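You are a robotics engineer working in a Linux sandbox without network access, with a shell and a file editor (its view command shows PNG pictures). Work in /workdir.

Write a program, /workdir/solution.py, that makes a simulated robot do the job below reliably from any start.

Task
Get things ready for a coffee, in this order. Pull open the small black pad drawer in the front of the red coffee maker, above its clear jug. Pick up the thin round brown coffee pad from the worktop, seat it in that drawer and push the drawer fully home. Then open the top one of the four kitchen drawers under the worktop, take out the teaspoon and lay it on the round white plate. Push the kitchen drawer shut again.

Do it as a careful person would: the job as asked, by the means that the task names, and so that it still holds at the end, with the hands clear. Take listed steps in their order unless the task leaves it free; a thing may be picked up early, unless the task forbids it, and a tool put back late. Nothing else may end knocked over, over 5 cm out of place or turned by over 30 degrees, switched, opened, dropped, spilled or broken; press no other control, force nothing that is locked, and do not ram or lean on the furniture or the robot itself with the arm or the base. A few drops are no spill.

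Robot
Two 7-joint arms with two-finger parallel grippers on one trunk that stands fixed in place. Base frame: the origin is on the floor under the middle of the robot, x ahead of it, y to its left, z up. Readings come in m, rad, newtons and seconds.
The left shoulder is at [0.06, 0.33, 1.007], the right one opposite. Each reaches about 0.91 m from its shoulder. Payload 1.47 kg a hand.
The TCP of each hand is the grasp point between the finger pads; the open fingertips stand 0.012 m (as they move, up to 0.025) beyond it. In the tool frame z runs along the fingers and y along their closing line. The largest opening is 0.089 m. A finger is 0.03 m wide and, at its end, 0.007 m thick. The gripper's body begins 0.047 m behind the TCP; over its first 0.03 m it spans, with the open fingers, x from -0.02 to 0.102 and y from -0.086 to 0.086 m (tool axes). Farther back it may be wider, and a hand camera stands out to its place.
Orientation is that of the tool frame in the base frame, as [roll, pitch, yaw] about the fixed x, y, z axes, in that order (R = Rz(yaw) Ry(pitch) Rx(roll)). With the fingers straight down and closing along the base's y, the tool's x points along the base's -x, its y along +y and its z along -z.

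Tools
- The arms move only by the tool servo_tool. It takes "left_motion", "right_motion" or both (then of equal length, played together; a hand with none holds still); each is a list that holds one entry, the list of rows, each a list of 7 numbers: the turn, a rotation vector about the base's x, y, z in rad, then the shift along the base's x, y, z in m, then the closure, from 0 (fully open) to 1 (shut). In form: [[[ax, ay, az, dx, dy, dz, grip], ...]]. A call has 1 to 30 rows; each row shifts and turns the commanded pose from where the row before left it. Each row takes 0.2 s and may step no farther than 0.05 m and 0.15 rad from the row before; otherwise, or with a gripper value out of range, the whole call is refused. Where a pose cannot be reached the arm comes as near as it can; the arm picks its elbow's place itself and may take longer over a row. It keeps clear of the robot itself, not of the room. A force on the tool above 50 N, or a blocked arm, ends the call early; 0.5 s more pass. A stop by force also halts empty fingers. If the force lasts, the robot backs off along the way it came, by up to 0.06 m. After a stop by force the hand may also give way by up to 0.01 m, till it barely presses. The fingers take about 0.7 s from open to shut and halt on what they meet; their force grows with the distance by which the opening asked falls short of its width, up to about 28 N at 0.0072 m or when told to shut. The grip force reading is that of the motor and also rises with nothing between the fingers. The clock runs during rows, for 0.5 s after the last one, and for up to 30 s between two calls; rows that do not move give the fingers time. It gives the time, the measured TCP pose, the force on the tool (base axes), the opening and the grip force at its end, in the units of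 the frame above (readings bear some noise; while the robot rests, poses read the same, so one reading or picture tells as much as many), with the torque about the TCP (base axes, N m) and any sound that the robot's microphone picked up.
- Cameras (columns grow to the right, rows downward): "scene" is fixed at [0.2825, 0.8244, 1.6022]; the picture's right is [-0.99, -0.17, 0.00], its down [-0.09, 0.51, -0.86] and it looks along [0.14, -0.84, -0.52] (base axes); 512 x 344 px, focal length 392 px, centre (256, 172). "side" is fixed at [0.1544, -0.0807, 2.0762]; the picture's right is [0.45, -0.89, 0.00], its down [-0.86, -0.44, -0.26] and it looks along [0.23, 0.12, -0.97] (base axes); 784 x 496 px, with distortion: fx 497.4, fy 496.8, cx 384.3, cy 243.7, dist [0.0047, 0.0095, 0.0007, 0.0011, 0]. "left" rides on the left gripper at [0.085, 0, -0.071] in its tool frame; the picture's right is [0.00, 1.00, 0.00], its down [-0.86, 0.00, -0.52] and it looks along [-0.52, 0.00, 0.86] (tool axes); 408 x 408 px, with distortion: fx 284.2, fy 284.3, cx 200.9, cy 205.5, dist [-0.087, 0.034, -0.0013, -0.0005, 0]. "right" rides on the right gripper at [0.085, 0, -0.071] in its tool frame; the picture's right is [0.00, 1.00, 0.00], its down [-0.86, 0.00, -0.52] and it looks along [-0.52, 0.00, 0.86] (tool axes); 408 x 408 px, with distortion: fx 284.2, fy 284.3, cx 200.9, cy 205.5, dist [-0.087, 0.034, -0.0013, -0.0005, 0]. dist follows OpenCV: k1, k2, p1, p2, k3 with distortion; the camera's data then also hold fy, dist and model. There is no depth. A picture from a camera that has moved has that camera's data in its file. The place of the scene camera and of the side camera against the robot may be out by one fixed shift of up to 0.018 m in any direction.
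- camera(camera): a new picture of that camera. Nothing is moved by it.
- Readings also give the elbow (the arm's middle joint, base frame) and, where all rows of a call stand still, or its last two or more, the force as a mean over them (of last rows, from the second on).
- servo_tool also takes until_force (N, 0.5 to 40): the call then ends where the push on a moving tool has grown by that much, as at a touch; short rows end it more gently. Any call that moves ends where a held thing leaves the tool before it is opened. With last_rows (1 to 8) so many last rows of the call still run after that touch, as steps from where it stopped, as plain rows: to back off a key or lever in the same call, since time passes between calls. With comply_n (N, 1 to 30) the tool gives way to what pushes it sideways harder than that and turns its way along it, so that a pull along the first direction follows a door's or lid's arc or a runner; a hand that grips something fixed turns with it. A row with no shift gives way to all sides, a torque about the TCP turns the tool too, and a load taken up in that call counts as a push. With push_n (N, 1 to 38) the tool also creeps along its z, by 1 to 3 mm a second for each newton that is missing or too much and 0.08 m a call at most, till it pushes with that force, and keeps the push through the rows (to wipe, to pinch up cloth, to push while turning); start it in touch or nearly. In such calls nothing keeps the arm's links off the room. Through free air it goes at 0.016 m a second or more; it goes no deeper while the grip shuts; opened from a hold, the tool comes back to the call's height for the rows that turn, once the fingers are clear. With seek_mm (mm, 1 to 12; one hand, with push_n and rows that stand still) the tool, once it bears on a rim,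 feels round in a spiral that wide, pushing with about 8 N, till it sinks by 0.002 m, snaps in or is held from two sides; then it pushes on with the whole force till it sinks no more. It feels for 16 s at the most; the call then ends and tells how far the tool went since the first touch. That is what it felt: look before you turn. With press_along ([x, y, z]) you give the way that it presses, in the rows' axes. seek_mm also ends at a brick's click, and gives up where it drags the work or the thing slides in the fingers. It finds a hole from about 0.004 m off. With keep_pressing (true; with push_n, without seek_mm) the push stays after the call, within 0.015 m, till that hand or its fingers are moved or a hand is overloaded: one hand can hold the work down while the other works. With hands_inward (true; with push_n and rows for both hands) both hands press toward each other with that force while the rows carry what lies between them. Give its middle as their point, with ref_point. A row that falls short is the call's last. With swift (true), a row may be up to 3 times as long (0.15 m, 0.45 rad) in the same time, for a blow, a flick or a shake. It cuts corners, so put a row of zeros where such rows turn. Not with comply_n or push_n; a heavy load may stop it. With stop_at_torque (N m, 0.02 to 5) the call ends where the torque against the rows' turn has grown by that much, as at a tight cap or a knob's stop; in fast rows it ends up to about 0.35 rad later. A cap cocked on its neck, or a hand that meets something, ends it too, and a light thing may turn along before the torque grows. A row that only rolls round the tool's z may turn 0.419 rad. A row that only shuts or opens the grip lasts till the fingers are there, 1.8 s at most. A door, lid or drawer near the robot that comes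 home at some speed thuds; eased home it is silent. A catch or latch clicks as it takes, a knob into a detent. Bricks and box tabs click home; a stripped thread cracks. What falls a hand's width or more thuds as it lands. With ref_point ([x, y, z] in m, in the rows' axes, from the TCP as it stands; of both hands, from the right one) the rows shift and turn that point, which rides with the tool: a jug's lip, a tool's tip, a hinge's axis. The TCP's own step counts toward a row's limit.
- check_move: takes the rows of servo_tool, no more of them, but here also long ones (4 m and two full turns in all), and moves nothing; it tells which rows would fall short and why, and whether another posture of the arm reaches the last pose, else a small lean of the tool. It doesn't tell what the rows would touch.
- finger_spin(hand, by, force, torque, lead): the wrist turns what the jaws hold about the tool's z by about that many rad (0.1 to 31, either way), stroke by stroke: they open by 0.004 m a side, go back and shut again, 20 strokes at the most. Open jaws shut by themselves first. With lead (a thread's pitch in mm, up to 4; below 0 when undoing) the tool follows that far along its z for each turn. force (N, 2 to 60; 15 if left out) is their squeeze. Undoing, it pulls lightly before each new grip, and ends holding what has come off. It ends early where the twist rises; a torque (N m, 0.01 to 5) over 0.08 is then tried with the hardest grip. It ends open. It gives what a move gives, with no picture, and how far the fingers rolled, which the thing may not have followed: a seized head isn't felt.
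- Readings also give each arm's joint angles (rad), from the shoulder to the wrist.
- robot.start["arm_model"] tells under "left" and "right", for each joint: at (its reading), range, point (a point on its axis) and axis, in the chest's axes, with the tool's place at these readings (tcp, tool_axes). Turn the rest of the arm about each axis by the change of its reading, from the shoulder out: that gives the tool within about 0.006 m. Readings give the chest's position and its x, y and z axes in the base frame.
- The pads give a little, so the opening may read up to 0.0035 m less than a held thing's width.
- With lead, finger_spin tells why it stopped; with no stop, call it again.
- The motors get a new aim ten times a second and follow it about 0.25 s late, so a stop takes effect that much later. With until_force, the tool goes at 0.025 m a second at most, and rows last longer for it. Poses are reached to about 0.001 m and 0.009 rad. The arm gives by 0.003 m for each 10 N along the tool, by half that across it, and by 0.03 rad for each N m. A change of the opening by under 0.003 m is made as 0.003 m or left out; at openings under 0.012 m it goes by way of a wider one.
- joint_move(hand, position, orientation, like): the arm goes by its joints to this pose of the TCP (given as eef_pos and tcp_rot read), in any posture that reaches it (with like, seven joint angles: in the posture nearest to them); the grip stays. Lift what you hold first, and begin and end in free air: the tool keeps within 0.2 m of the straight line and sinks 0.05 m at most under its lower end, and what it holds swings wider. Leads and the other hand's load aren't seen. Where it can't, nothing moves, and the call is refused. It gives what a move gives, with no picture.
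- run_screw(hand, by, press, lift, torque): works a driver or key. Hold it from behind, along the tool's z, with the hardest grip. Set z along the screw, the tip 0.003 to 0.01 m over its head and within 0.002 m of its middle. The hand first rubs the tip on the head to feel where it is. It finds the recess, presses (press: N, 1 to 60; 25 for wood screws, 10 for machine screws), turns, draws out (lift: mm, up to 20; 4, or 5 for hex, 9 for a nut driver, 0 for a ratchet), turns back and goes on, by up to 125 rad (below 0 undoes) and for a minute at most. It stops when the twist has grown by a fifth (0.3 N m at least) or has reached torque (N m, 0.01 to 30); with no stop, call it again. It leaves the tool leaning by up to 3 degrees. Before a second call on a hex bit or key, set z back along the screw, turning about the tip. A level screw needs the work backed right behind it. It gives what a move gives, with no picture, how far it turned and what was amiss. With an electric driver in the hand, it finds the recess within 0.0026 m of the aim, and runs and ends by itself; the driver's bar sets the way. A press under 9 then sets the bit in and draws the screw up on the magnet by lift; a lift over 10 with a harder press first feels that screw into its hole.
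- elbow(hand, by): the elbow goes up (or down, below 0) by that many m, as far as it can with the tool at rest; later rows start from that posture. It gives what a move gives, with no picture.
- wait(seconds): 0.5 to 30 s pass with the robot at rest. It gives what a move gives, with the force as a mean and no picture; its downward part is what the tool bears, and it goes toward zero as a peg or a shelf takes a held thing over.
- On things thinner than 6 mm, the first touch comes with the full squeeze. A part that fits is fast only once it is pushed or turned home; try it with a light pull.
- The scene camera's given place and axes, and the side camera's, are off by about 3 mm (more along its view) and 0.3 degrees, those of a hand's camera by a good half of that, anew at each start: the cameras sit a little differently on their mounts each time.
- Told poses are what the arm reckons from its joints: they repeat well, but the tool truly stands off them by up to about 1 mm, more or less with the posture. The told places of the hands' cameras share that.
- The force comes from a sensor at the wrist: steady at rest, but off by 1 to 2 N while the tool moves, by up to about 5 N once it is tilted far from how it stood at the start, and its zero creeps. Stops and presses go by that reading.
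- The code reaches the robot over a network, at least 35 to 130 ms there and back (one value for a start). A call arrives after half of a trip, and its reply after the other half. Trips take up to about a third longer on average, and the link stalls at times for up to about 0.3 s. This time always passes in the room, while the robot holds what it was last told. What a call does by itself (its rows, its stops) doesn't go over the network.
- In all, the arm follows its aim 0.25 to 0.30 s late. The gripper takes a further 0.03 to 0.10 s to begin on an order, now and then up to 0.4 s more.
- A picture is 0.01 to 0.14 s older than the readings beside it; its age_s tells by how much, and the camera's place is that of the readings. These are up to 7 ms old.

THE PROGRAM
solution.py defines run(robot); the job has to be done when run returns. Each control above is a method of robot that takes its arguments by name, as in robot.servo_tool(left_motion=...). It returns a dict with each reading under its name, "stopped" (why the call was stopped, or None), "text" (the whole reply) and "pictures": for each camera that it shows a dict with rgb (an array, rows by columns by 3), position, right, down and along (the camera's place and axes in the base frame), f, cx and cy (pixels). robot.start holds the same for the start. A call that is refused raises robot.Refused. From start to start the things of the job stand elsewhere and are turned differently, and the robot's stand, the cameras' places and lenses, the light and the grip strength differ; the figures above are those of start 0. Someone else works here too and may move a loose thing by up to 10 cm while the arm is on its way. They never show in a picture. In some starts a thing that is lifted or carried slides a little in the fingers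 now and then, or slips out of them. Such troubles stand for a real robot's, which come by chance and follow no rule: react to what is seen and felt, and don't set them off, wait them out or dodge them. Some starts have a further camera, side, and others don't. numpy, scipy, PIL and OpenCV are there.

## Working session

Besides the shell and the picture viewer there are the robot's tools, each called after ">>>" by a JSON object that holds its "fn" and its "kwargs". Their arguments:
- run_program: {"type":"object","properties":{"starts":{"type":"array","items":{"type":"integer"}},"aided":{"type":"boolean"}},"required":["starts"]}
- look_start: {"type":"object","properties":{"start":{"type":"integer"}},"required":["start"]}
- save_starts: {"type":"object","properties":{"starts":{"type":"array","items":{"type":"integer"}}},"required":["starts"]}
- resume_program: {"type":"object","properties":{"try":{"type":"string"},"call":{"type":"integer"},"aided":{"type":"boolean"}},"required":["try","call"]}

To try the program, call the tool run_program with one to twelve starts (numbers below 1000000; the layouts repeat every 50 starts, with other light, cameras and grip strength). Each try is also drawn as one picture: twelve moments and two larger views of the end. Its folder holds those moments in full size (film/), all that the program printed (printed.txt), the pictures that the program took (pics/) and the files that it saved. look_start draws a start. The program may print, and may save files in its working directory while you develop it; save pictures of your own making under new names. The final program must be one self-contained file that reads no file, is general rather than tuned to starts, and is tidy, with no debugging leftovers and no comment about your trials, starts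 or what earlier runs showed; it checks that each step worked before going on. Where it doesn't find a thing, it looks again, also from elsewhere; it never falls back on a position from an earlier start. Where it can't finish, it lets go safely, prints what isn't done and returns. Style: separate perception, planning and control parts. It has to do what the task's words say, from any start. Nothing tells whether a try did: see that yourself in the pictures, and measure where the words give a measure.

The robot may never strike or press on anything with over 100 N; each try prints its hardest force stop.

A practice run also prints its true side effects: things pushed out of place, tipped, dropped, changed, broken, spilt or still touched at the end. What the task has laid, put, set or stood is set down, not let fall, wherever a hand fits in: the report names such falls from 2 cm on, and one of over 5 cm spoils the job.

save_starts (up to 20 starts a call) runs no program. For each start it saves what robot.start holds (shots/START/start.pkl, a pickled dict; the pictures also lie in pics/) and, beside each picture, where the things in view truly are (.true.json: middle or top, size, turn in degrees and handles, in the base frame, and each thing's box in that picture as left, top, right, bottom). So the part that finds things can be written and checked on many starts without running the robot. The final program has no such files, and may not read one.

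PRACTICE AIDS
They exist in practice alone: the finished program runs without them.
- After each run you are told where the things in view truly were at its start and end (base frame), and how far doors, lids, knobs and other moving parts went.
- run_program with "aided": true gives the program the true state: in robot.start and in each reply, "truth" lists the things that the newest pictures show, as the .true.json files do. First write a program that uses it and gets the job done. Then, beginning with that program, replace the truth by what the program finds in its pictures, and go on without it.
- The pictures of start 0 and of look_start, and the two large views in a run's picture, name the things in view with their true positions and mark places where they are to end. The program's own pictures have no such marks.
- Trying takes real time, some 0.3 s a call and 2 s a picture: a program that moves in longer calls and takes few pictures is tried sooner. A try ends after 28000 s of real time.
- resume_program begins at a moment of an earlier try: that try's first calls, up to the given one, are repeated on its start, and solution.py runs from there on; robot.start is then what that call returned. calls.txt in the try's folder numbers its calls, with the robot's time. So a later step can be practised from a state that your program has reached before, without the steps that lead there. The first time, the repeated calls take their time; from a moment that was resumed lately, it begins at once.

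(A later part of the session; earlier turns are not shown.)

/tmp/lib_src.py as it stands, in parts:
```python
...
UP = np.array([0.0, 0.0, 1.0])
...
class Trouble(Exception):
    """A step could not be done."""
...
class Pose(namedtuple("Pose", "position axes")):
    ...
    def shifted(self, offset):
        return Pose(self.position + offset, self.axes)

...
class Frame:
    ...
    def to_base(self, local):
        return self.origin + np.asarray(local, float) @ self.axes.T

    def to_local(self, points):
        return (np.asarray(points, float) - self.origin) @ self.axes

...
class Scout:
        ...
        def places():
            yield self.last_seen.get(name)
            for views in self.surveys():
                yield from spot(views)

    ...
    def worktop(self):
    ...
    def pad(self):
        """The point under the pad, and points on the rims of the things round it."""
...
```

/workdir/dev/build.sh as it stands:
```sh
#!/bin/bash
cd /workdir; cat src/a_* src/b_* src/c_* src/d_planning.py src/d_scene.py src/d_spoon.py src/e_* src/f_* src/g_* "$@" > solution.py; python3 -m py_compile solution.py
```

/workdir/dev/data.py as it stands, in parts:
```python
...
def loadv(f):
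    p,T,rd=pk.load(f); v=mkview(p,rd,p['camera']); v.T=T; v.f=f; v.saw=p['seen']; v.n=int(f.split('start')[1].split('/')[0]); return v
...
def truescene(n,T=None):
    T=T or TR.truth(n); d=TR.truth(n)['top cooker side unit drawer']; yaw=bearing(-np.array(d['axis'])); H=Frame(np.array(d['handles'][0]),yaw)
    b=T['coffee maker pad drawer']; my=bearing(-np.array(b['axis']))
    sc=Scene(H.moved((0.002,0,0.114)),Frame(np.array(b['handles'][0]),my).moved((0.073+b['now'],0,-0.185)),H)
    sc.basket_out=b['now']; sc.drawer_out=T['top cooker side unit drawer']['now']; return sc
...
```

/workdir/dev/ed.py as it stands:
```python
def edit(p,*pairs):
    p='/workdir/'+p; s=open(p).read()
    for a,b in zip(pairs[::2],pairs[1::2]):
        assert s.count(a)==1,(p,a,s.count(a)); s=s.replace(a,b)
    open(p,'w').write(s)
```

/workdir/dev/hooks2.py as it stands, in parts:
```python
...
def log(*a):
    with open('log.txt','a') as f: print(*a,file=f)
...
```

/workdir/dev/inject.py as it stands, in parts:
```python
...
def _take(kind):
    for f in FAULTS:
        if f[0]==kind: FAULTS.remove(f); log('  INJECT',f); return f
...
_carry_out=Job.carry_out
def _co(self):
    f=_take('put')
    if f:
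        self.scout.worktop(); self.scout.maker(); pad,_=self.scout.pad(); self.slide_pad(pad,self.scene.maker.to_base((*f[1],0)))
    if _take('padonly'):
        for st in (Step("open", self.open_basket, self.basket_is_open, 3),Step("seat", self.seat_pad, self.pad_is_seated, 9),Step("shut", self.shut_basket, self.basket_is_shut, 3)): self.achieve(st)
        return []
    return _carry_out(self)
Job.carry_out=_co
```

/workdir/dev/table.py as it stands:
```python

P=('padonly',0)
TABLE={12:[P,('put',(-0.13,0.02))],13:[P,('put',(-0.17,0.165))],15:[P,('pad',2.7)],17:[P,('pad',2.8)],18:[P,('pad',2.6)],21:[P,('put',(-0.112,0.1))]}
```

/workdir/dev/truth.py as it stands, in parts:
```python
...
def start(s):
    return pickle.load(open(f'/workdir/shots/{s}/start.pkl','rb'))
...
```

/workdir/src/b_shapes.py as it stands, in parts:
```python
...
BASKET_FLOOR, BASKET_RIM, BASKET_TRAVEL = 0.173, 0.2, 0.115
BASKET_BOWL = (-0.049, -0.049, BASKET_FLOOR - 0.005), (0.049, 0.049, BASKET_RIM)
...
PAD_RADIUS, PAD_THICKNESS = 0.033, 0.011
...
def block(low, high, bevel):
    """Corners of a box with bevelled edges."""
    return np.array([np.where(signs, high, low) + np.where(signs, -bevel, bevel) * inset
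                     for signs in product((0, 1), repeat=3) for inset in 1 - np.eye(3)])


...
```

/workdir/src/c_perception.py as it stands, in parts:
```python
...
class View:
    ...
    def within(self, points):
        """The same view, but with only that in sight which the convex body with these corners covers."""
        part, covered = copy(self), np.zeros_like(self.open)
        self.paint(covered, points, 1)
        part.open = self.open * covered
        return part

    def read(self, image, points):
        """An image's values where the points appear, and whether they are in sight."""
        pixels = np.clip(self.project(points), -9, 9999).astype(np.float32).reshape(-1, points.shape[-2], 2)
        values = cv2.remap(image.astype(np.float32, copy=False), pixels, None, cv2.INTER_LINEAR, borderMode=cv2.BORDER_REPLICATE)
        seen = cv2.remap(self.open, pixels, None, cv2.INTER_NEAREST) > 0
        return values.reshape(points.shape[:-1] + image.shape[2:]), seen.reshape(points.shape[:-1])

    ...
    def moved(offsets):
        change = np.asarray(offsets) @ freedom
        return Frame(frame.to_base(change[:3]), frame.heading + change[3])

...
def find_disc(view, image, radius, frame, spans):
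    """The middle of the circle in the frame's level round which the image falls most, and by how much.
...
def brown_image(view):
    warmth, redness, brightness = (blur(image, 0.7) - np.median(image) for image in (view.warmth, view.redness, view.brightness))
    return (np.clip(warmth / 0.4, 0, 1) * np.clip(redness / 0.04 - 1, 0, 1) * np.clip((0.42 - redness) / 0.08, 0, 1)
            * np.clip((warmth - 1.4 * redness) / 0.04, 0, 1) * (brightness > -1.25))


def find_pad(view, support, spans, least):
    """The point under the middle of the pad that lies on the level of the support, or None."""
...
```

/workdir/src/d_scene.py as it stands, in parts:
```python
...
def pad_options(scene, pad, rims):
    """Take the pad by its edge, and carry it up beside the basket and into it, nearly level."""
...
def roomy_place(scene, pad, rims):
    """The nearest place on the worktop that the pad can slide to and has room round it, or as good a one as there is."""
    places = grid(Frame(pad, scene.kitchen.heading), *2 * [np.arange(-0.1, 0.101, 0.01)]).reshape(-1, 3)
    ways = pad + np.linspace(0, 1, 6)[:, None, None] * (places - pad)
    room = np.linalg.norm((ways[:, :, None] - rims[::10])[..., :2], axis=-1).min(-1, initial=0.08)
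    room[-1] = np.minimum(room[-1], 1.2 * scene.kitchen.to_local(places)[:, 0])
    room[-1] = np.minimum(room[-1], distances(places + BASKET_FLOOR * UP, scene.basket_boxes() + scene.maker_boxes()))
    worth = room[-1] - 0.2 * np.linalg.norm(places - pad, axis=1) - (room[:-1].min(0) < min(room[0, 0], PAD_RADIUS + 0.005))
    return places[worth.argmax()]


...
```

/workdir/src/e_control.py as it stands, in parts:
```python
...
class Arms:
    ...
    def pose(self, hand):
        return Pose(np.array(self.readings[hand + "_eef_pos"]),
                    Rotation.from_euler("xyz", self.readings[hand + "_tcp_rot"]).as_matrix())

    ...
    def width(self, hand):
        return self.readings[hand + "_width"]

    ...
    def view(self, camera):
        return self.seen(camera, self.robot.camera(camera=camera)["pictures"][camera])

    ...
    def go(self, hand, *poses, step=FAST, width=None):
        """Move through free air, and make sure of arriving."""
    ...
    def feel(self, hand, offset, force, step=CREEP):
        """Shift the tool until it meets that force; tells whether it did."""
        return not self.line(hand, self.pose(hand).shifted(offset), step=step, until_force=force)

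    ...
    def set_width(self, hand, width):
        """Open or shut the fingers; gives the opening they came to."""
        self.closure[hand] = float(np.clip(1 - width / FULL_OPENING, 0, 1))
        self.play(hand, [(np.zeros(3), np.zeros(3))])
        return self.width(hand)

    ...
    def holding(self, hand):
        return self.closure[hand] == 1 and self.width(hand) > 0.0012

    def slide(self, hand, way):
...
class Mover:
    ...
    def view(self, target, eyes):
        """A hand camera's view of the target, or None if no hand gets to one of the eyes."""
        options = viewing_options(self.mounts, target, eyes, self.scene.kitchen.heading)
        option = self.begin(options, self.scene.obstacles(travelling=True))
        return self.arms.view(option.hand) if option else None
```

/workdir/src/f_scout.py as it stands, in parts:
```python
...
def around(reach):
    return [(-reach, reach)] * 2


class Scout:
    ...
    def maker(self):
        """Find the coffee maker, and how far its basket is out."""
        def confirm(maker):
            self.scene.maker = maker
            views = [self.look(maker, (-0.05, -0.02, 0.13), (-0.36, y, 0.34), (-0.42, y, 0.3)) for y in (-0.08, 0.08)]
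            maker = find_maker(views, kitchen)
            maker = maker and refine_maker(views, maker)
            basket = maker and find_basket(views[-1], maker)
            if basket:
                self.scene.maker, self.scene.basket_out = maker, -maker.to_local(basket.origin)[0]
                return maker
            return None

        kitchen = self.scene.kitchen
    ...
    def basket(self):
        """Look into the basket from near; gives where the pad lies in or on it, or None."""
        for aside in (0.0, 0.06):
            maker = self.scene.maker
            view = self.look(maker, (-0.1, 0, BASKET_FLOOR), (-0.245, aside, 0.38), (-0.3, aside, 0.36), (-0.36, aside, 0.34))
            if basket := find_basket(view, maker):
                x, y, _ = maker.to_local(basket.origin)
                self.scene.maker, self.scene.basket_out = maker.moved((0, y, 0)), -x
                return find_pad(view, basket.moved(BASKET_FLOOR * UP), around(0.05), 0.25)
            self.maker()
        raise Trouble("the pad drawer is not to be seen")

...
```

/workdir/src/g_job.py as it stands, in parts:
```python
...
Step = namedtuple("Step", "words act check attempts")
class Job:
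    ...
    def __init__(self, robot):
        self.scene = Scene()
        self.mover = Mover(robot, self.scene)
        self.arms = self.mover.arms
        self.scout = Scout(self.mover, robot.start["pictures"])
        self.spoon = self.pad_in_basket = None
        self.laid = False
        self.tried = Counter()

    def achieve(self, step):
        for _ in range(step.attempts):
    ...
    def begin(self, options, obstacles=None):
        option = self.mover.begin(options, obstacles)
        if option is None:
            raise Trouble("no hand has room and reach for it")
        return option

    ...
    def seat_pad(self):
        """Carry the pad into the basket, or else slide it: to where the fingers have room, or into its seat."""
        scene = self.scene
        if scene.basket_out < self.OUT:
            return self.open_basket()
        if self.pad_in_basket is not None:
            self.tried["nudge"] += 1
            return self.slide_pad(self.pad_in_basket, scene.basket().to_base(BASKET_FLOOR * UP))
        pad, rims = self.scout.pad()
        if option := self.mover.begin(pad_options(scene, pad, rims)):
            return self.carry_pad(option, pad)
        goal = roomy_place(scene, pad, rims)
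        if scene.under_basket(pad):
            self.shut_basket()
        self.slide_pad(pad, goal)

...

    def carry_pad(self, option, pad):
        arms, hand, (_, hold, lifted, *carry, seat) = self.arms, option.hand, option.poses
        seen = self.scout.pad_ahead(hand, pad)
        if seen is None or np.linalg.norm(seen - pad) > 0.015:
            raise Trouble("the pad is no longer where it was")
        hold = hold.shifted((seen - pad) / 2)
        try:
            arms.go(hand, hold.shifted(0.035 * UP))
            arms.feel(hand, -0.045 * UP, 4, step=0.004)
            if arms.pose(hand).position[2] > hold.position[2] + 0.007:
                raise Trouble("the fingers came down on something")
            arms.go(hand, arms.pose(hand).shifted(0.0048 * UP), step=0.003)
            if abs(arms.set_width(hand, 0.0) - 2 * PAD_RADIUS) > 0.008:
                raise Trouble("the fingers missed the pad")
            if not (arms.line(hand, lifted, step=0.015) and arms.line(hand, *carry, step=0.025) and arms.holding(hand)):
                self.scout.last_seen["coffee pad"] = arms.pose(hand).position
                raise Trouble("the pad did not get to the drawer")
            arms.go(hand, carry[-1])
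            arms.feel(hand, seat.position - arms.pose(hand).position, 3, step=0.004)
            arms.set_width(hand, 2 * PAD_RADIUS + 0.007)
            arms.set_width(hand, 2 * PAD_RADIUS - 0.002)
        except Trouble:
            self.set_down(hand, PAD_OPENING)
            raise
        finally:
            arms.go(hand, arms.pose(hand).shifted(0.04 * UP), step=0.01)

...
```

>>> {"fn": "run_program", "kwargs": {"starts": [12,13,15,17,18,21], "aided": true}}

```text
start 12: the program ran to its end; ended at 260 s after 171 calls; force stops 0; side effects: none; picture: runs/034_start12/film.png
truly, at the start (base frame, m): coffee maker pad drawer middle [0.764, -0.05, 1.09], slid to -0.0 (shut 0.0, open 0.115); coffee pad middle [0.577, 0.082, 0.915], turned 28.0 degrees; coffee basket top [0.775, -0.05, 1.083], turned -90.0 degrees; top cooker side unit drawer middle [0.725, 0.143, 0.778], slid to 0.0 (shut 0.0, open 0.475); plate 2h top [0.567, -0.293, 0.915], turned -175.0 degrees
truly, at the end (base frame, m): coffee maker pad drawer middle [0.763, -0.048, 1.09], slid to 0.0 (shut 0.0, open 0.115); coffee pad middle [0.777, -0.046, 1.089], turned 27.0 degrees; top cooker side unit drawer middle [0.725, 0.143, 0.778], slid to 0.0 (shut 0.0, open 0.475); plate 2h top [0.567, -0.293, 0.915], turned -175.0 degrees; coffee jug middle [0.753, -0.047, 0.992], turned -91.0 degrees; coffee pad dish middle [0.6, 0.2, 0.922], turned -90.0 degrees; coffee maker switch middle [0.723, -0.187, 0.943], turned to -10.0 degrees (shut -10.0, open 10.0); coffee maker middle [0.804, -0.106, 1.035], turned -91.0 degrees; plate middle [0.567, -0.293, 0.921], turned -175.0 degrees; coffee maker tank middle [0.833, -0.187, 1.01], turned -91.0 degrees
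truly, parts that move: coffee maker pad drawer slides from 0 (shut) to 115 (open) mm: -0 at the start, -0 to 109.3 on the way, 0 at the end; top cooker side unit drawer slides from 0 (shut) to 475 (open) mm: 0 at the start, 0 to 0 on the way, 0 at the end; egg boiler switch turns from -10 (shut) to 10 (open) degrees: -10 at the start, -10 to -10 on the way, -10 at the end; coffee maker switch turns from -10 (shut) to 10 (open) degrees: -10 at the start, -10 to -10 on the way, -10 at the end; toaster browning dial turns from 0 (shut) to 250 (open) degrees: 100 at the start, 100 to 100 on the way, 100 at the end; toaster cancel button slides from 0 (shut) to 2 (open) mm: -0 at the start, -0 to -0 on the way, -0 at the end; toaster lever slides from 0 (shut) to 76 (open) mm: -0 at the start, -0 to -0 on the way, -0 at the end; second cooker side unit drawer slides from 0 (shut) to 475 (open) mm: 0 at the start, 0 to 0 on the way, 0 at the end
undone []

start 13: the program ran to its end; ended at 160 s after 126 calls; force stops 0; side effects: none; picture: runs/034_start13/film.png
truly, at the start (base frame, m): coffee maker pad drawer middle [0.814, -0.05, 1.09], slid to -0.0 (shut 0.0, open 0.115); coffee pad middle [0.623, 0.066, 0.915], turned -124.0 degrees; coffee basket top [0.825, -0.05, 1.083], turned -90.0 degrees; top cooker side unit drawer middle [0.775, 0.143, 0.778], slid to 0.0 (shut 0.0, open 0.475); plate 2h top [0.65, -0.22, 0.915], turned 0.0 degrees
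truly, at the end (base frame, m): coffee maker pad drawer middle [0.814, -0.051, 1.09], slid to 0.0 (shut 0.0, open 0.115); coffee pad middle [0.832, -0.058, 1.089], turned -171.0 degrees; top cooker side unit drawer middle [0.775, 0.143, 0.778], slid to 0.0 (shut 0.0, open 0.475); plate 2h top [0.65, -0.22, 0.915], turned 0.0 degrees; coffee jug middle [0.804, -0.051, 0.992], turned -90.0 degrees; coffee pad dish middle [0.65, 0.2, 0.922], turned -90.0 degrees; plate middle [0.65, -0.22, 0.921], turned 0.0 degrees; coffee maker switch middle [0.776, -0.191, 0.943], turned to -10.0 degrees (shut -10.0, open 10.0); coffee maker middle [0.855, -0.108, 1.035], turned -90.0 degrees; coffee maker tank middle [0.885, -0.188, 1.01], turned -90.0 degrees
truly, parts that move: coffee maker pad drawer slides from 0 (shut) to 115 (open) mm: -0 at the start, -0 to 111.5 on the way, 0 at the end; top cooker side unit drawer slides from 0 (shut) to 475 (open) mm: 0 at the start, 0 to 0 on the way, 0 at the end; egg boiler switch turns from -10 (shut) to 10 (open) degrees: -10 at the start, -10 to -10 on the way, -10 at the end; coffee maker switch turns from -10 (shut) to 10 (open) degrees: -10 at the start, -10 to -10 on the way, -10 at the end; toaster browning dial turns from 0 (shut) to 250 (open) degrees: 100 at the start, 100 to 100 on the way, 100 at the end; second cooker side unit drawer slides from 0 (shut) to 475 (open) mm: 0 at the start, 0 to 0 on the way, 0 at the end; toaster lever slides from 0 (shut) to 76 (open) mm: -0 at the start, -0 to -0 on the way, -0 at the end; coffee maker socket switch turns from -10 (shut) to 10 (open) degrees: 10 at the start, 10 to 10 on the way, 10 at the end
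Trying to seat: the pad is no longer where it was.
Trying to seat: the left arm was stopped: stopped in row 1 (left hand): the held thing left the tool; the commanded pose is now the measured one.
undone []

start 15: the program ran to its end; ended at 236 s after 174 calls; force stops 0; side effects: pad was dropped, not set down; picture: runs/034_start15/film.png
truly, at the start (base frame, m): coffee maker pad drawer middle [0.764, -0.05, 1.09], slid to -0.0 (shut 0.0, open 0.115); coffee pad middle [0.636, 0.067, 0.915], turned 118.0 degrees; coffee basket top [0.775, -0.05, 1.083], turned -90.0 degrees; top cooker side unit drawer middle [0.725, 0.143, 0.778], slid to 0.0 (shut 0.0, open 0.475); plate 2h top [0.573, -0.208, 0.915], turned 99.0 degrees
truly, at the end (base frame, m): coffee maker pad drawer middle [0.764, -0.051, 1.09], slid to 0.0 (shut 0.0, open 0.115); coffee pad middle [0.655, 0.056, 0.915], turned -99.0 degrees; top cooker side unit drawer middle [0.725, 0.143, 0.778], slid to 0.0 (shut 0.0, open 0.475); plate 2h top [0.573, -0.208, 0.915], turned 99.0 degrees; plate middle [0.573, -0.208, 0.921], turned 99.0 degrees; coffee jug middle [0.754, -0.051, 0.992], turned -90.0 degrees; coffee pad dish middle [0.6, 0.2, 0.922], turned -90.0 degrees; coffee maker switch middle [0.726, -0.191, 0.943], turned to -10.0 degrees (shut -10.0, open 10.0); coffee maker middle [0.805, -0.108, 1.035], turned -90.0 degrees; coffee maker tank middle [0.836, -0.189, 1.01], turned -90.0 degrees
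truly, parts that move: coffee maker pad drawer slides from 0 (shut) to 115 (open) mm: -0 at the start, -0 to 111.6 on the way, 0 at the end; top cooker side unit drawer slides from 0 (shut) to 475 (open) mm: 0 at the start, 0 to 0 on the way, 0 at the end; egg boiler switch turns from -10 (shut) to 10 (open) degrees: -10 at the start, -10 to -10 on the way, -10 at the end; coffee maker switch turns from -10 (shut) to 10 (open) degrees: -10 at the start, -10 to -10 on the way, -10 at the end; toaster browning dial turns from 0 (shut) to 250 (open) degrees: 100 at the start, 100 to 100 on the way, 100 at the end; toaster cancel button slides from 0 (shut) to 2 (open) mm: -0 at the start, -0 to -0 on the way, -0 at the end; toaster lever slides from 0 (shut) to 76 (open) mm: -0 at the start, -0 to -0 on the way, -0 at the end; coffee maker socket switch turns from -10 (shut) to 10 (open) degrees: 10 at the start, 10 to 10 on the way, 10 at the end
Trying to seat: the pad did not get to the drawer.
Trying to seat: the fingers found nothing to slide.
Trying to seat: the fingers found nothing to slide.
Trying to seat: the fingers found nothing to slide.
Trying to seat: the fingers found nothing to slide.
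Trying to seat: the fingers found nothing to slide.
Trying to seat: the fingers found nothing to slide.
Trying to seat: the fingers found nothing to slide.
Trying to seat: the fingers found nothing to slide.
undone []

start 17: the program ran to its end; ended at 132 s after 101 calls; force stops 0; side effects: none; picture: runs/034_start17/film.png
truly, at the start (base frame, m): coffee maker pad drawer middle [0.764, -0.05, 1.09], slid to -0.0 (shut 0.0, open 0.115); coffee pad middle [0.628, 0.072, 0.915], turned 122.0 degrees; coffee basket top [0.775, -0.05, 1.083], turned -90.0 degrees; top cooker side unit drawer middle [0.725, 0.143, 0.778], slid to -0.0 (shut 0.0, open 0.475); plate 2h top [0.6, -0.22, 0.915], turned 0.0 degrees
truly, at the end (base frame, m): coffee maker pad drawer middle [0.764, -0.049, 1.09], slid to 0.0 (shut 0.0, open 0.115); coffee pad middle [0.774, -0.046, 1.089], turned 99.0 degrees; top cooker side unit drawer middle [0.725, 0.143, 0.778], slid to -0.0 (shut 0.0, open 0.475); plate 2h top [0.599, -0.22, 0.915], turned 0.0 degrees; coffee jug middle [0.754, -0.049, 0.992], turned -90.0 degrees; coffee pad dish middle [0.6, 0.2, 0.922], turned -90.0 degrees; plate middle [0.599, -0.22, 0.921], turned 0.0 degrees; coffee maker switch middle [0.725, -0.189, 0.943], turned to -10.0 degrees (shut -10.0, open 10.0); coffee maker middle [0.805, -0.107, 1.035], turned -90.0 degrees; coffee maker tank middle [0.834, -0.187, 1.01], turned -90.0 degrees
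truly, parts that move: coffee maker pad drawer slides from 0 (shut) to 115 (open) mm: -0 at the start, -0 to 109.7 on the way, 0 at the end; top cooker side unit drawer slides from 0 (shut) to 475 (open) mm: -0 at the start, -0 to -0 on the way, -0 at the end; egg boiler switch turns from -10 (shut) to 10 (open) degrees: -10 at the start, -10 to -10 on the way, -10 at the end; coffee maker switch turns from -10 (shut) to 10 (open) degrees: -10 at the start, -10 to -10 on the way, -10 at the end; toaster browning dial turns from 0 (shut) to 250 (open) degrees: 100 at the start, 100 to 100 on the way, 100 at the end; toaster cancel button slides from 0 (shut) to 2 (open) mm: -0 at the start, -0 to -0 on the way, -0 at the end; toaster lever slides from 0 (shut) to 76 (open) mm: -0 at the start, -0 to -0 on the way, -0 at the end; coffee maker socket switch turns from -10 (shut) to 10 (open) degrees: 10 at the start, 10 to 10 on the way, 10 at the end
Trying to seat: the pad did not get to the drawer.
undone []

start 18: the program ran to its end; ended at 247 s after 169 calls; force stops 0; side effects: none; picture: runs/034_start18/film.png
truly, at the start (base frame, m): coffee maker pad drawer middle [0.764, 0.0, 1.09], slid to -0.0 (shut 0.0, open 0.115); coffee pad middle [0.554, 0.129, 0.915], turned 71.0 degrees; coffee basket top [0.775, 0.0, 1.083], turned -90.0 degrees; top cooker side unit drawer middle [0.725, 0.193, 0.778], slid to 0.0 (shut 0.0, open 0.475); plate 2h top [0.574, -0.233, 0.915], turned 5.0 degrees; coffee pad dish middle [0.6, 0.25, 0.922], turned -90.0 degrees
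truly, at the end (base frame, m): coffee maker pad drawer middle [0.763, 0.001, 1.09], slid to 0.0 (shut 0.0, open 0.115); coffee pad middle [0.773, 0.001, 1.089], turned -31.0 degrees; top cooker side unit drawer middle [0.725, 0.193, 0.778], slid to 0.0 (shut 0.0, open 0.475); plate 2h top [0.574, -0.233, 0.915], turned 5.0 degrees; coffee pad dish middle [0.6, 0.25, 0.922], turned -90.0 degrees; coffee jug middle [0.754, 0.001, 0.992], turned -91.0 degrees; coffee maker switch middle [0.724, -0.138, 0.943], turned to -10.0 degrees (shut -10.0, open 10.0); plate middle [0.574, -0.233, 0.921], turned 5.0 degrees; coffee maker middle [0.804, -0.057, 1.035], turned -91.0 degrees; coffee maker tank middle [0.834, -0.137, 1.01], turned -91.0 degrees
truly, parts that move: coffee maker pad drawer slides from 0 (shut) to 115 (open) mm: -0 at the start, -0 to 110 on the way, 0 at the end; top cooker side unit drawer slides from 0 (shut) to 475 (open) mm: 0 at the start, 0 to 0 on the way, 0 at the end; coffee maker switch turns from -10 (shut) to 10 (open) degrees: -10 at the start, -10 to -10 on the way, -10 at the end; toaster browning dial turns from 0 (shut) to 250 (open) degrees: 100 at the start, 100 to 100 on the way, 100 at the end; toaster lever slides from 0 (shut) to 76 (open) mm: -0 at the start, -0 to -0 on the way, -0 at the end; coffee maker socket switch turns from -10 (shut) to 10 (open) degrees: 10 at the start, 10 to 10 on the way, 10 at the end; second cooker side unit drawer slides from 0 (shut) to 475 (open) mm: 0 at the start, 0 to 0 on the way, 0 at the end
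Trying to seat: the pad did not get to the drawer.
undone []

start 21: the program ran to its end; ended at 156 s after 111 calls; force stops 0; side effects: none; picture: runs/034_start21/film.png
truly, at the start (base frame, m): coffee maker pad drawer middle [0.714, -0.05, 1.09], slid to -0.0 (shut 0.0, open 0.115); coffee pad middle [0.572, 0.067, 0.915], turned 26.0 degrees; coffee basket top [0.725, -0.05, 1.083], turned -90.0 degrees; top cooker side unit drawer middle [0.675, 0.143, 0.778], slid to 0.0 (shut 0.0, open 0.475); plate 2h top [0.501, -0.199, 0.915], turned 91.0 degrees; plate middle [0.501, -0.199, 0.921], turned 91.0 degrees; coffee pad dish middle [0.55, 0.2, 0.922], turned -90.0 degrees
truly, at the end (base frame, m): coffee maker pad drawer middle [0.713, -0.05, 1.09], slid to 0.0 (shut 0.0, open 0.115); coffee pad middle [0.726, -0.047, 1.089], turned 51.0 degrees; top cooker side unit drawer middle [0.675, 0.143, 0.778], slid to 0.0 (shut 0.0, open 0.475); plate 2h top [0.501, -0.199, 0.915], turned 91.0 degrees; plate middle [0.501, -0.199, 0.921], turned 91.0 degrees; coffee jug middle [0.703, -0.05, 0.992], turned -90.0 degrees; coffee pad dish middle [0.55, 0.2, 0.922], turned -90.0 degrees; coffee maker switch middle [0.675, -0.19, 0.943], turned to -10.0 degrees (shut -10.0, open 10.0); coffee maker middle [0.754, -0.108, 1.035], turned -90.0 degrees; coffee maker tank middle [0.784, -0.188, 1.01], turned -90.0 degrees
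truly, parts that move: coffee maker pad drawer slides from 0 (shut) to 115 (open) mm: -0 at the start, -0 to 110.2 on the way, 0 at the end; top cooker side unit drawer slides from 0 (shut) to 475 (open) mm: 0 at the start, 0 to 0 on the way, 0 at the end; coffee maker switch turns from -10 (shut) to 10 (open) degrees: -10 at the start, -10 to -10 on the way, -10 at the end; toaster browning dial turns from 0 (shut) to 250 (open) degrees: 100 at the start, 100 to 100 on the way, 100 at the end; toaster cancel button slides from 0 (shut) to 2 (open) mm: -0 at the start, -0 to -0 on the way, -0 at the end; toaster lever slides from 0 (shut) to 76 (open) mm: -0 at the start, -0 to -0 on the way, -0 at the end; second cooker side unit drawer slides from 0 (shut) to 475 (open) mm: 0 at the start, 0 to 0 on the way, 0 at the end; coffee maker socket switch turns from -10 (shut) to 10 (open) degrees: 10 at the start, 10 to 10 on the way, 10 at the end
undone []
```

```bash
cd /workdir && for n in 12 13 15 17 18; do echo == $n; grep -E "STEP|PAD|MAKER|NOPLAN|PLAN|  !|drag|INJECT" runs/034_start$n/log.txt | cut -c1-125 | head -${H:-34}; done
```

```text
== 12
  INJECT ('put', (-0.13, 0.02))
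  MAKER err [-3, -1, 1] -0.1 out 0 true 0 pad None truepad [-198, 132, -168] 0
  PAD err [-3, 0, 0] at [98, 78, 0]
     drag l t 46.4 p [574, 81, 950] F [0.5, 0.1, 2.0] w 0.0 
     drag l t 56.6 p [641, -31, 950] F [-0.4, 0.8, 2.8] w 0.0 
  SLIDEPAD [98, 78, 0] [68, -113, -4]
  INJECT ('padonly', 0)
STEP open 1 t 58.3
  MAKER err [1, 2, 4] 0.0 out 0 true 0 pad None truepad [-131, 20, -168] 0
  MAKER err [2, 1, 4] 0.0 out 109 true 109 pad None truepad [-21, 19, -168] 0
STEP seat 1 t 89.8
  PAD err [0, 2, 0] at [168, -32, 0]
  NOPLAN seat_pad 100
     drag l t 132.3 p [634, -28, 947] F [-0.3, -0.3, 1.7] w 0.0 
     drag l t 140.4 p [536, -38, 947] F [1.0, -0.2, 2.7] w 0.0 
  SLIDEPAD [168, -32, 0] [-100, -10, 0]
  MAKER err [1, 2, 4] 0.6 out 0 true 0 pad None truepad [-230, 7, -168] 0
STEP seat 2 t 146.7
  MAKER err [1, 2, 4] 0.3 out 0 true 0 pad None truepad [-230, 7, -168] 0
  MAKER err [1, 2, 4] 0.3 out 109 true 109 pad None truepad [-121, 6, -168] 0
STEP seat 3 t 174.1
  PAD err [1, 1, 0] at [70, -42, 0]
  PLAN right pad 0.44
  PADAHEAD err [-2, -2, 0]
  MAKER err [1, 2, 4] 0.3 out 110 true 109 pad [3, 1, 173] truepad [2, 2, 6] 0
STEP shut 1 t 229.0
  MAKER err [1, 2, 4] 0.4 out 0 true 0 pad None truepad [2, 2, 6] 0
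== 13
  INJECT ('put', (-0.17, 0.165))
  MAKER err [-1, -1, 1] 0.1 out 0 true 0 pad None truepad [-202, 116, -168] 0
  PAD err [0, -1, -7] at [93, 40, 0]
     drag r t 36.5 p [623, 65, 949] F [-1.0, 1.5, 1.5] w 0.0 
     drag r t 41.1 p [653, 112, 949] F [-1.0, 0.0, 2.9] w 0.0 
  SLIDEPAD [93, 40, 0] [30, 48, 3]
  INJECT ('padonly', 0)
STEP open 1 t 42.6
  MAKER err [-1, -1, 1] 0.2 out 0 true 0 pad None truepad [-172, 163, -168] 0
  MAKER err [0, 0, 1] 0.2 out 111 true 111 pad None truepad [-61, 164, -168] 0
STEP seat 1 t 72.7
  PAD err [-1, -1, -7] at [122, 87, 0]
  PLAN left pad 2.72
  PADAHEAD err [0, 0, -7]
  MAKER err [0, 2, 1] 0.2 out 110 true 111 pad None truepad [-138, 141, -168] 0
STEP seat 2 t 96.0
  PAD err [0, 0, -7] at [46, 65, 0]
  PLAN left pad 1.2
  PADAHEAD err [0, 0, -7]
  MAKER err [0, 0, 1] 0.2 out 110 true 112 pad [7, -5, 173] truepad [7, -7, 6] 0
STEP shut 1 t 132.4
  MAKER err [-1, 1, 2] 0.2 out 0 true 0 pad None truepad [7, -7, 6] 0
== 15
  INJECT ('padonly', 0)
STEP open 1 t 0.0
  MAKER err [-1, 0, -1] 0.0 out 0 true 0 pad None truepad [-139, 117, -168] 0
  MAKER err [0, 2, -1] 0.0 out 111 true 112 pad [-74, 79, 173] truepad [-27, 118, -168] 0
STEP seat 1 t 51.3
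  PAD err [1, 1, -9] at [156, 273, 0]
  PLAN left pad 0.83
  PADAHEAD err [-1, 1, -9]
  INJECT ('pad', 2.7)
  MAKER err [0, 2, -1] 0.0 out 111 true 112 pad [-80, 65, 173] truepad [-8, 107, -168] 180
STEP seat 2 t 85.7
  ! slide_pad the fingers found nothing to slide
  MAKER err [0, 2, -1] 0.0 out 111 true 112 pad [-82, 59, 173] truepad [-8, 107, -168] 180
STEP seat 3 t 100.5
  ! slide_pad the fingers found nothing to slide
  MAKER err [0, 2, -1] 0.0 out 110 true 112 pad [-81, 64, 173] truepad [-8, 107, -168] 180
STEP seat 4 t 115.6
  ! slide_pad the fingers found nothing to slide
  MAKER err [0, 2, -1] 0.0 out 110 true 112 pad [-80, 66, 173] truepad [-8, 107, -168] 180
STEP seat 5 t 131.0
  ! slide_pad the fingers found nothing to slide
  MAKER err [0, 2, -1] 0.0 out 111 true 112 pad [-82, 51, 173] truepad [-8, 107, -168] 180
STEP seat 6 t 145.9
  ! slide_pad the fingers found nothing to slide
  MAKER err [0, 2, -1] 0.0 out 110 true 112 pad [-82, 50, 173] truepad [-8, 107, -168] 180
STEP seat 7 t 160.9
  ! slide_pad the fingers found nothing to slide
  MAKER err [0, 2, -1] 0.0 out 110 true 112 pad [-81, 65, 173] truepad [-8, 107, -168] 180
STEP seat 8 t 175.7
  ! slide_pad the fingers found nothing to slide
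  MAKER err [0, 2, -1] 0.0 out 110 true 112 pad [-80, 65, 173] truepad [-8, 107, -168] 180
STEP seat 9 t 190.5
  ! slide_pad the fingers found nothing to slide
  MAKER err [0, 2, -1] 0.0 out 110 true 112 pad [-82, 52, 173] truepad [-8, 107, -168] 180
== 17
  INJECT ('padonly', 0)
STEP open 1 t 0.0
  MAKER err [-1, 0, 1] 0.3 out 0 true 0 pad None truepad [-147, 122, -168] 0
  MAKER err [-1, 2, 1] 0.3 out 107 true 110 pad None truepad [-37, 121, -168] 0
STEP seat 1 t 49.4
  PAD err [4, 1, -11] at [149, 66, 0]
  PLAN left pad 0.85
  PADAHEAD err [2, 2, -11]
  INJECT ('pad', 2.8)
  MAKER err [-1, 2, 1] 0.3 out 107 true 110 pad [-10, 10, 173] truepad [-9, 11, 6] 0
STEP seat 2 t 84.6
     drag l t 93.9 p [656, -38, 1124] F [-0.3, -0.3, 2.7] w 0.0 
     drag l t 95.5 p [666, -47, 1124] F [-1.3, 1.3, 3.4] w 0.0 
  SLIDEPAD [173, -45, 180] [10, -10, 0]
  MAKER err [-1, 2, 1] 0.3 out 107 true 109 pad [0, 2, 173] truepad [0, 3, 6] 0
STEP shut 1 t 102.1
  MAKER err [-2, 2, 3] 0.3 out 0 true 0 pad None truepad [-1, 4, 6] 0
== 18
  INJECT ('padonly', 0)
STEP open 1 t 0.0
  MAKER err [-1, -1, 0] -0.1 out 0 true 0 pad None truepad [-221, 129, -168] 0
  MAKER err [-1, 1, 0] -0.1 out 108 true 110 pad None truepad [-111, 128, -168] 0
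STEP seat 1 t 50.6
  PAD err [1, 1, -4] at [76, 89, 0]
  PLAN left pad 1.03
  PADAHEAD err [1, 1, -4]
  INJECT ('pad', 2.6)
  MAKER err [-1, 0, 0] -0.1 out 108 true 110 pad None truepad [-53, 41, -168] 180
STEP seat 2 t 85.4
  PAD err [1, 0, -4] at [134, 1, 0]
  NOPLAN seat_pad 288
     drag l t 134.0 p [613, 42, 949] F [0.1, 0.0, 2.1] w 0.0 
     drag l t 140.4 p [552, 103, 949] F [0.5, -0.9, 2.7] w 0.0 
  SLIDEPAD [134, 1, 0] [-60, 60, 0]
  MAKER err [-1, 0, 0] -0.1 out 0 true 0 pad None truepad [-225, 102, -168] 180
STEP seat 3 t 147.7
  MAKER err [-2, 1, 3] -0.2 out 0 true 0 pad None truepad [-225, 102, -168] 180
  MAKER err [-2, 2, 3] 0.3 out 107 true 109 pad None truepad [-117, 100, -168] 180
STEP seat 4 t 174.0
  PAD err [1, 2, -4] at [72, 63, 0]
  PLAN left pad 0.44
  PADAHEAD err [1, 1, -4]
  MAKER err [-2, 2, 3] 0.3 out 108 true 109 pad [-1, 0, 173] truepad [-3, 0, 6] 180
STEP shut 1 t 217.3
  MAKER err [-2, 2, 3] -0.1 out 0 true 0 pad None truepad [-2, 0, 6] 180
```

```bash
cd /workdir && sed -n '/STEP seat 2/,/STEP shut/p' runs/034_start13/log.txt | cut -c1-190; sed -n '/STEP seat 3/,/STEP shut/p' runs/034_start12/log.txt | cut -c1-150
```

```text
STEP seat 2 t 96.0
   view 14_pad.pkl left
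  PAD err [0, 0, -7] at [46, 65, 0]
     set_width l t 107.8 p [573, 86, 979] F [1.9, 0.7, 1.3] w 0.082 
  PLAN left pad 1.2
   view 15_padahead.pkl left
  PADAHEAD err [0, 0, -7]
     feel l t 112.5 p [573, 87, 931] F [1.9, 0.5, 1.8] w 0.082 FELT
     set_width l t 115.1 p [572, 87, 936] F [1.8, 1.0, 1.2] w 0.0655 
     carry_pad l t 116.3 p [573, 86, 978] F [1.9, 1.3, 0.8] w 0.0655 
     carry_pad l t 120.8 p [709, -49, 1157] F [2.8, 0.0, 1.3] w 0.0636 
     go l t 121.2 p [709, -49, 1157] F [3.1, 0.1, 1.3] w 0.026 stopped in row 1 (left hand): the held thing left the tool; the commanded pose is now the measured one
     feel l t 125.8 p [709, -49, 1122] F [3.5, -0.1, 2.2] w 0.0 FELT
     set_width l t 127.2 p [709, -50, 1122] F [2.2, -1.0, -0.1] w 0.0811 
     set_width l t 131.6 p [610, -51, 1184] F [4.3, -0.2, 2.2] w 0.0888 
   view 16_basket.pkl left
  MAKER err [0, 0, 1] 0.2 out 110 true 112 pad [7, -5, 173] truepad [7, -7, 6] 0
CHECK True
STEP shut 1 t 132.4
STEP seat 3 t 174.1
   view 16_pad.pkl left
  PAD err [1, 1, 0] at [70, -42, 0]
     set_width r t 198.1 p [548, -39, 986] F [0.3, 0.0, 0.3] w 0.082 
  PLAN right pad 0.44
   view 17_padahead.pkl right
  PADAHEAD err [-2, -2, 0]
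     feel r t 203.0 p [547, -40, 930] F [0.1, 0.2, 0.2] w 0.082 
     set_width r t 205.6 p [547, -40, 935] F [0.3, 0.1, 0.1] w 0.0652 
     carry_pad r t 207.2 p [549, -39, 986] F [0.2, 0.0, -0.2] w 0.0652 
     carry_pad r t 212.5 p [669, -45, 1157] F [-0.3, 0.3, -0.1] w 0.0652 
     feel r t 215.8 p [670, -45, 1125] F [0.3, 0.4, -0.4] w 0.0652 
     set_width r t 216.8 p [670, -45, 1126] F [0.3, 0.2, 0.0] w 0.0728 
     set_width r t 217.8 p [670, -45, 1126] F [0.3, 0.4, 0.1] w 0.064 
   view 18_basket.pkl left
  MAKER err [1, 2, 4] 0.3 out 110 true 109 pad [3, 1, 173] truepad [2, 2, 6] 0
CHECK True
STEP shut 1 t 229.0
```

```bash
cd /workdir && python3 - <<'E'
import glob,re,numpy as np
a=[];b=[]
for f in sorted(glob.glob('runs/0[23]*/log.txt')):
    t=open(f).read(); m=re.search(r'MAKER err \[(-?\d+), (-?\d+), (-?\d+)\]',t); p=re.search(r'PAD err \[(-?\d+), (-?\d+), (-?\d+)\]',t)
    if m and p: a.append(int(m[3])); b.append(int(p[3])+5)
print(len(a),np.percentile(a,[0,5,50,95,100]),np.percentile(b,[0,5,50,95,100]),np.std(a),np.std(b))
E
```

```text
25 [-1.  -0.8  1.   2.8  4. ] [-6.  -4.8  1.   5.8  6. ] 1.1056219968868204 3.1240998703626617
```

```bash
cd /workdir/dev && python3 - <<'E'
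from ed import edit
edit('src/f_scout.py',
'''                self.scene.maker, self.scene.basket_out = maker, -maker.to_local(basket.origin)[0]
                return maker
''','''                self.scene.maker, self.scene.basket_out = maker, -maker.to_local(basket.origin)[0]
                self.scene.kitchen = kitchen.moved(kitchen.to_local(maker.origin) * UP)
                return maker
''',
'''                return find_pad(view, basket.moved(BASKET_FLOOR * UP), around(0.05), 0.25)
''','''                inside = view.within(basket.to_base(block(*BASKET_BOWL, 0.0)))
                return find_pad(inside, basket.moved(BASKET_FLOOR * UP), around(0.03), 0.25)
''')
edit('src/e_control.py',
'''        return self.closure[hand] == 1 and self.width(hand) > 0.0012
''','''        lost = "left the tool" in (self.readings["stopped"] or "")
        return self.closure[hand] == 1 and self.width(hand) > 0.0012 and not lost
''')
edit('src/g_job.py','arms.feel(hand, -0.045 * UP, 4, step=0.004)','arms.feel(hand, -0.05 * UP, 4, step=0.004)')
E
python3 - <<'E'
from data import *
print(TR.start(3).get('stopped','absent'))
pos=[];neg=[]
for f in sorted(glob.glob('/workdir/runs/0[23]*/*_basket.pkl')):
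    v=loadv(f); sc=truescene(v.n%50,v.T); b=sc.basket()
    if sc.basket_out<0.1: continue
    off=b.to_local(v.T['coffee pad']['centre']); inside=v.within(b.to_base(block(*BASKET_BOWL,0.0)))
    m,fall=find_disc(inside,brown_image(inside),PAD_RADIUS,b.moved((0,0,BASKET_FLOOR+0.0055)),around(0.03))
    if off[2]>0.1: p=find_pad(inside,b.moved(BASKET_FLOOR*UP),around(0.03),0.25); pos.append((fall,*(b.to_local(p)-off)[:2]*1000))
    else: neg.append(fall)
pos=np.array(pos); print(len(pos),np.percentile(pos,[0,5,50,95,100],axis=0).round(2).T,len(neg),np.sort(neg)[-8:].round(2))
E
```

```text
None
29 [[ 0.54  0.55  0.87  0.91  0.96]
 [-1.14 -0.93  1.73  4.03  4.48]
 [-2.15 -0.7   0.2   1.48  2.53]] 48 [0.05 0.05 0.05 0.07 0.08 0.09 0.1  0.1 ]
```

```bash
cd /workdir/dev && python3 - <<'E'
from ed import edit
edit('src/g_job.py',
'''        if option := self.mover.begin(pad_options(scene, pad, rims)):
            return self.carry_pad(option, pad)
''','''        missed = any(np.linalg.norm(pad - place) < 0.01 for place in self.misses)
        if option := not missed and self.mover.begin(pad_options(scene, pad, rims)):
            return self.carry_pad(option, pad)
''',
'''            arms.go(hand, hold.shifted(0.035 * UP))
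            arms.feel(hand, -0.05 * UP, 4, step=0.004)
            if arms.pose(hand).position[2] > hold.position[2] + 0.007:
                raise Trouble("the fingers came down on something")
            arms.go(hand, arms.pose(hand).shifted(0.0048 * UP), step=0.003)
            if abs(arms.set_width(hand, 0.0) - 2 * PAD_RADIUS) > 0.008:
                raise Trouble("the fingers missed the pad")
''','''            if not self.grip_pad(hand, hold):
                self.misses.append(pad)
                raise Trouble("the fingers missed the pad")
''',
'''    def carry_pad(self, option, pad):''','''    def grip_pad(self, hand, hold):
        """Feel for the worktop beside the pad, and shut the fingers a little above it; tells whether they hold the pad."""
        arms = self.arms
        arms.go(hand, hold.shifted(0.035 * UP))
        arms.feel(hand, -0.05 * UP, 4, step=0.004)
        if arms.pose(hand).position[2] > hold.position[2] + 0.007:
            return False
        arms.go(hand, arms.pose(hand).shifted(0.0048 * UP), step=0.003)
        return abs(arms.set_width(hand, 0.0) - 2 * PAD_RADIUS) < 0.008

    def carry_pad(self, option, pad):''',
'''        self.tried = Counter()
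''','''        self.tried = Counter()
        self.misses = []  # places at which the fingers failed to get the pad
''')
edit('src/d_scene.py','''    ways = pad + np.linspace(0, 1, 6)''','''    places = places[np.linalg.norm(places - pad, axis=1) > 0.025]
    ways = pad + np.linspace(0, 1, 6)''')
edit('dev/inject.py','''    return _carry_out(self)''','''    if _take('spoononly'):
        self.scout.worktop(); self.scout.maker()
        for st in (Step("open", self.open_drawer, self.drawer_is_open, 3),Step("lay", self.lay_spoon, self.spoon_is_on_plate, 6),Step("shut", self.shut_drawer, self.drawer_is_shut, 3)): self.achieve(st)
        return []
    return _carry_out(self)''')
open('/workdir/dev/table.py','w').write('''
S=('spoononly',0)
TABLE={11:[S,('spoon',2.9)],12:[S,('spoon',2.4)],13:[S,('spoon',2.65)],15:[S,('spoon',3.3)],17:[S,('spoon',3.6)],18:[S,('spoon',2.2)]}
''')
E
./build.sh dev/hooks2.py dev/table.py dev/inject.py
```

```text
(no output)
```

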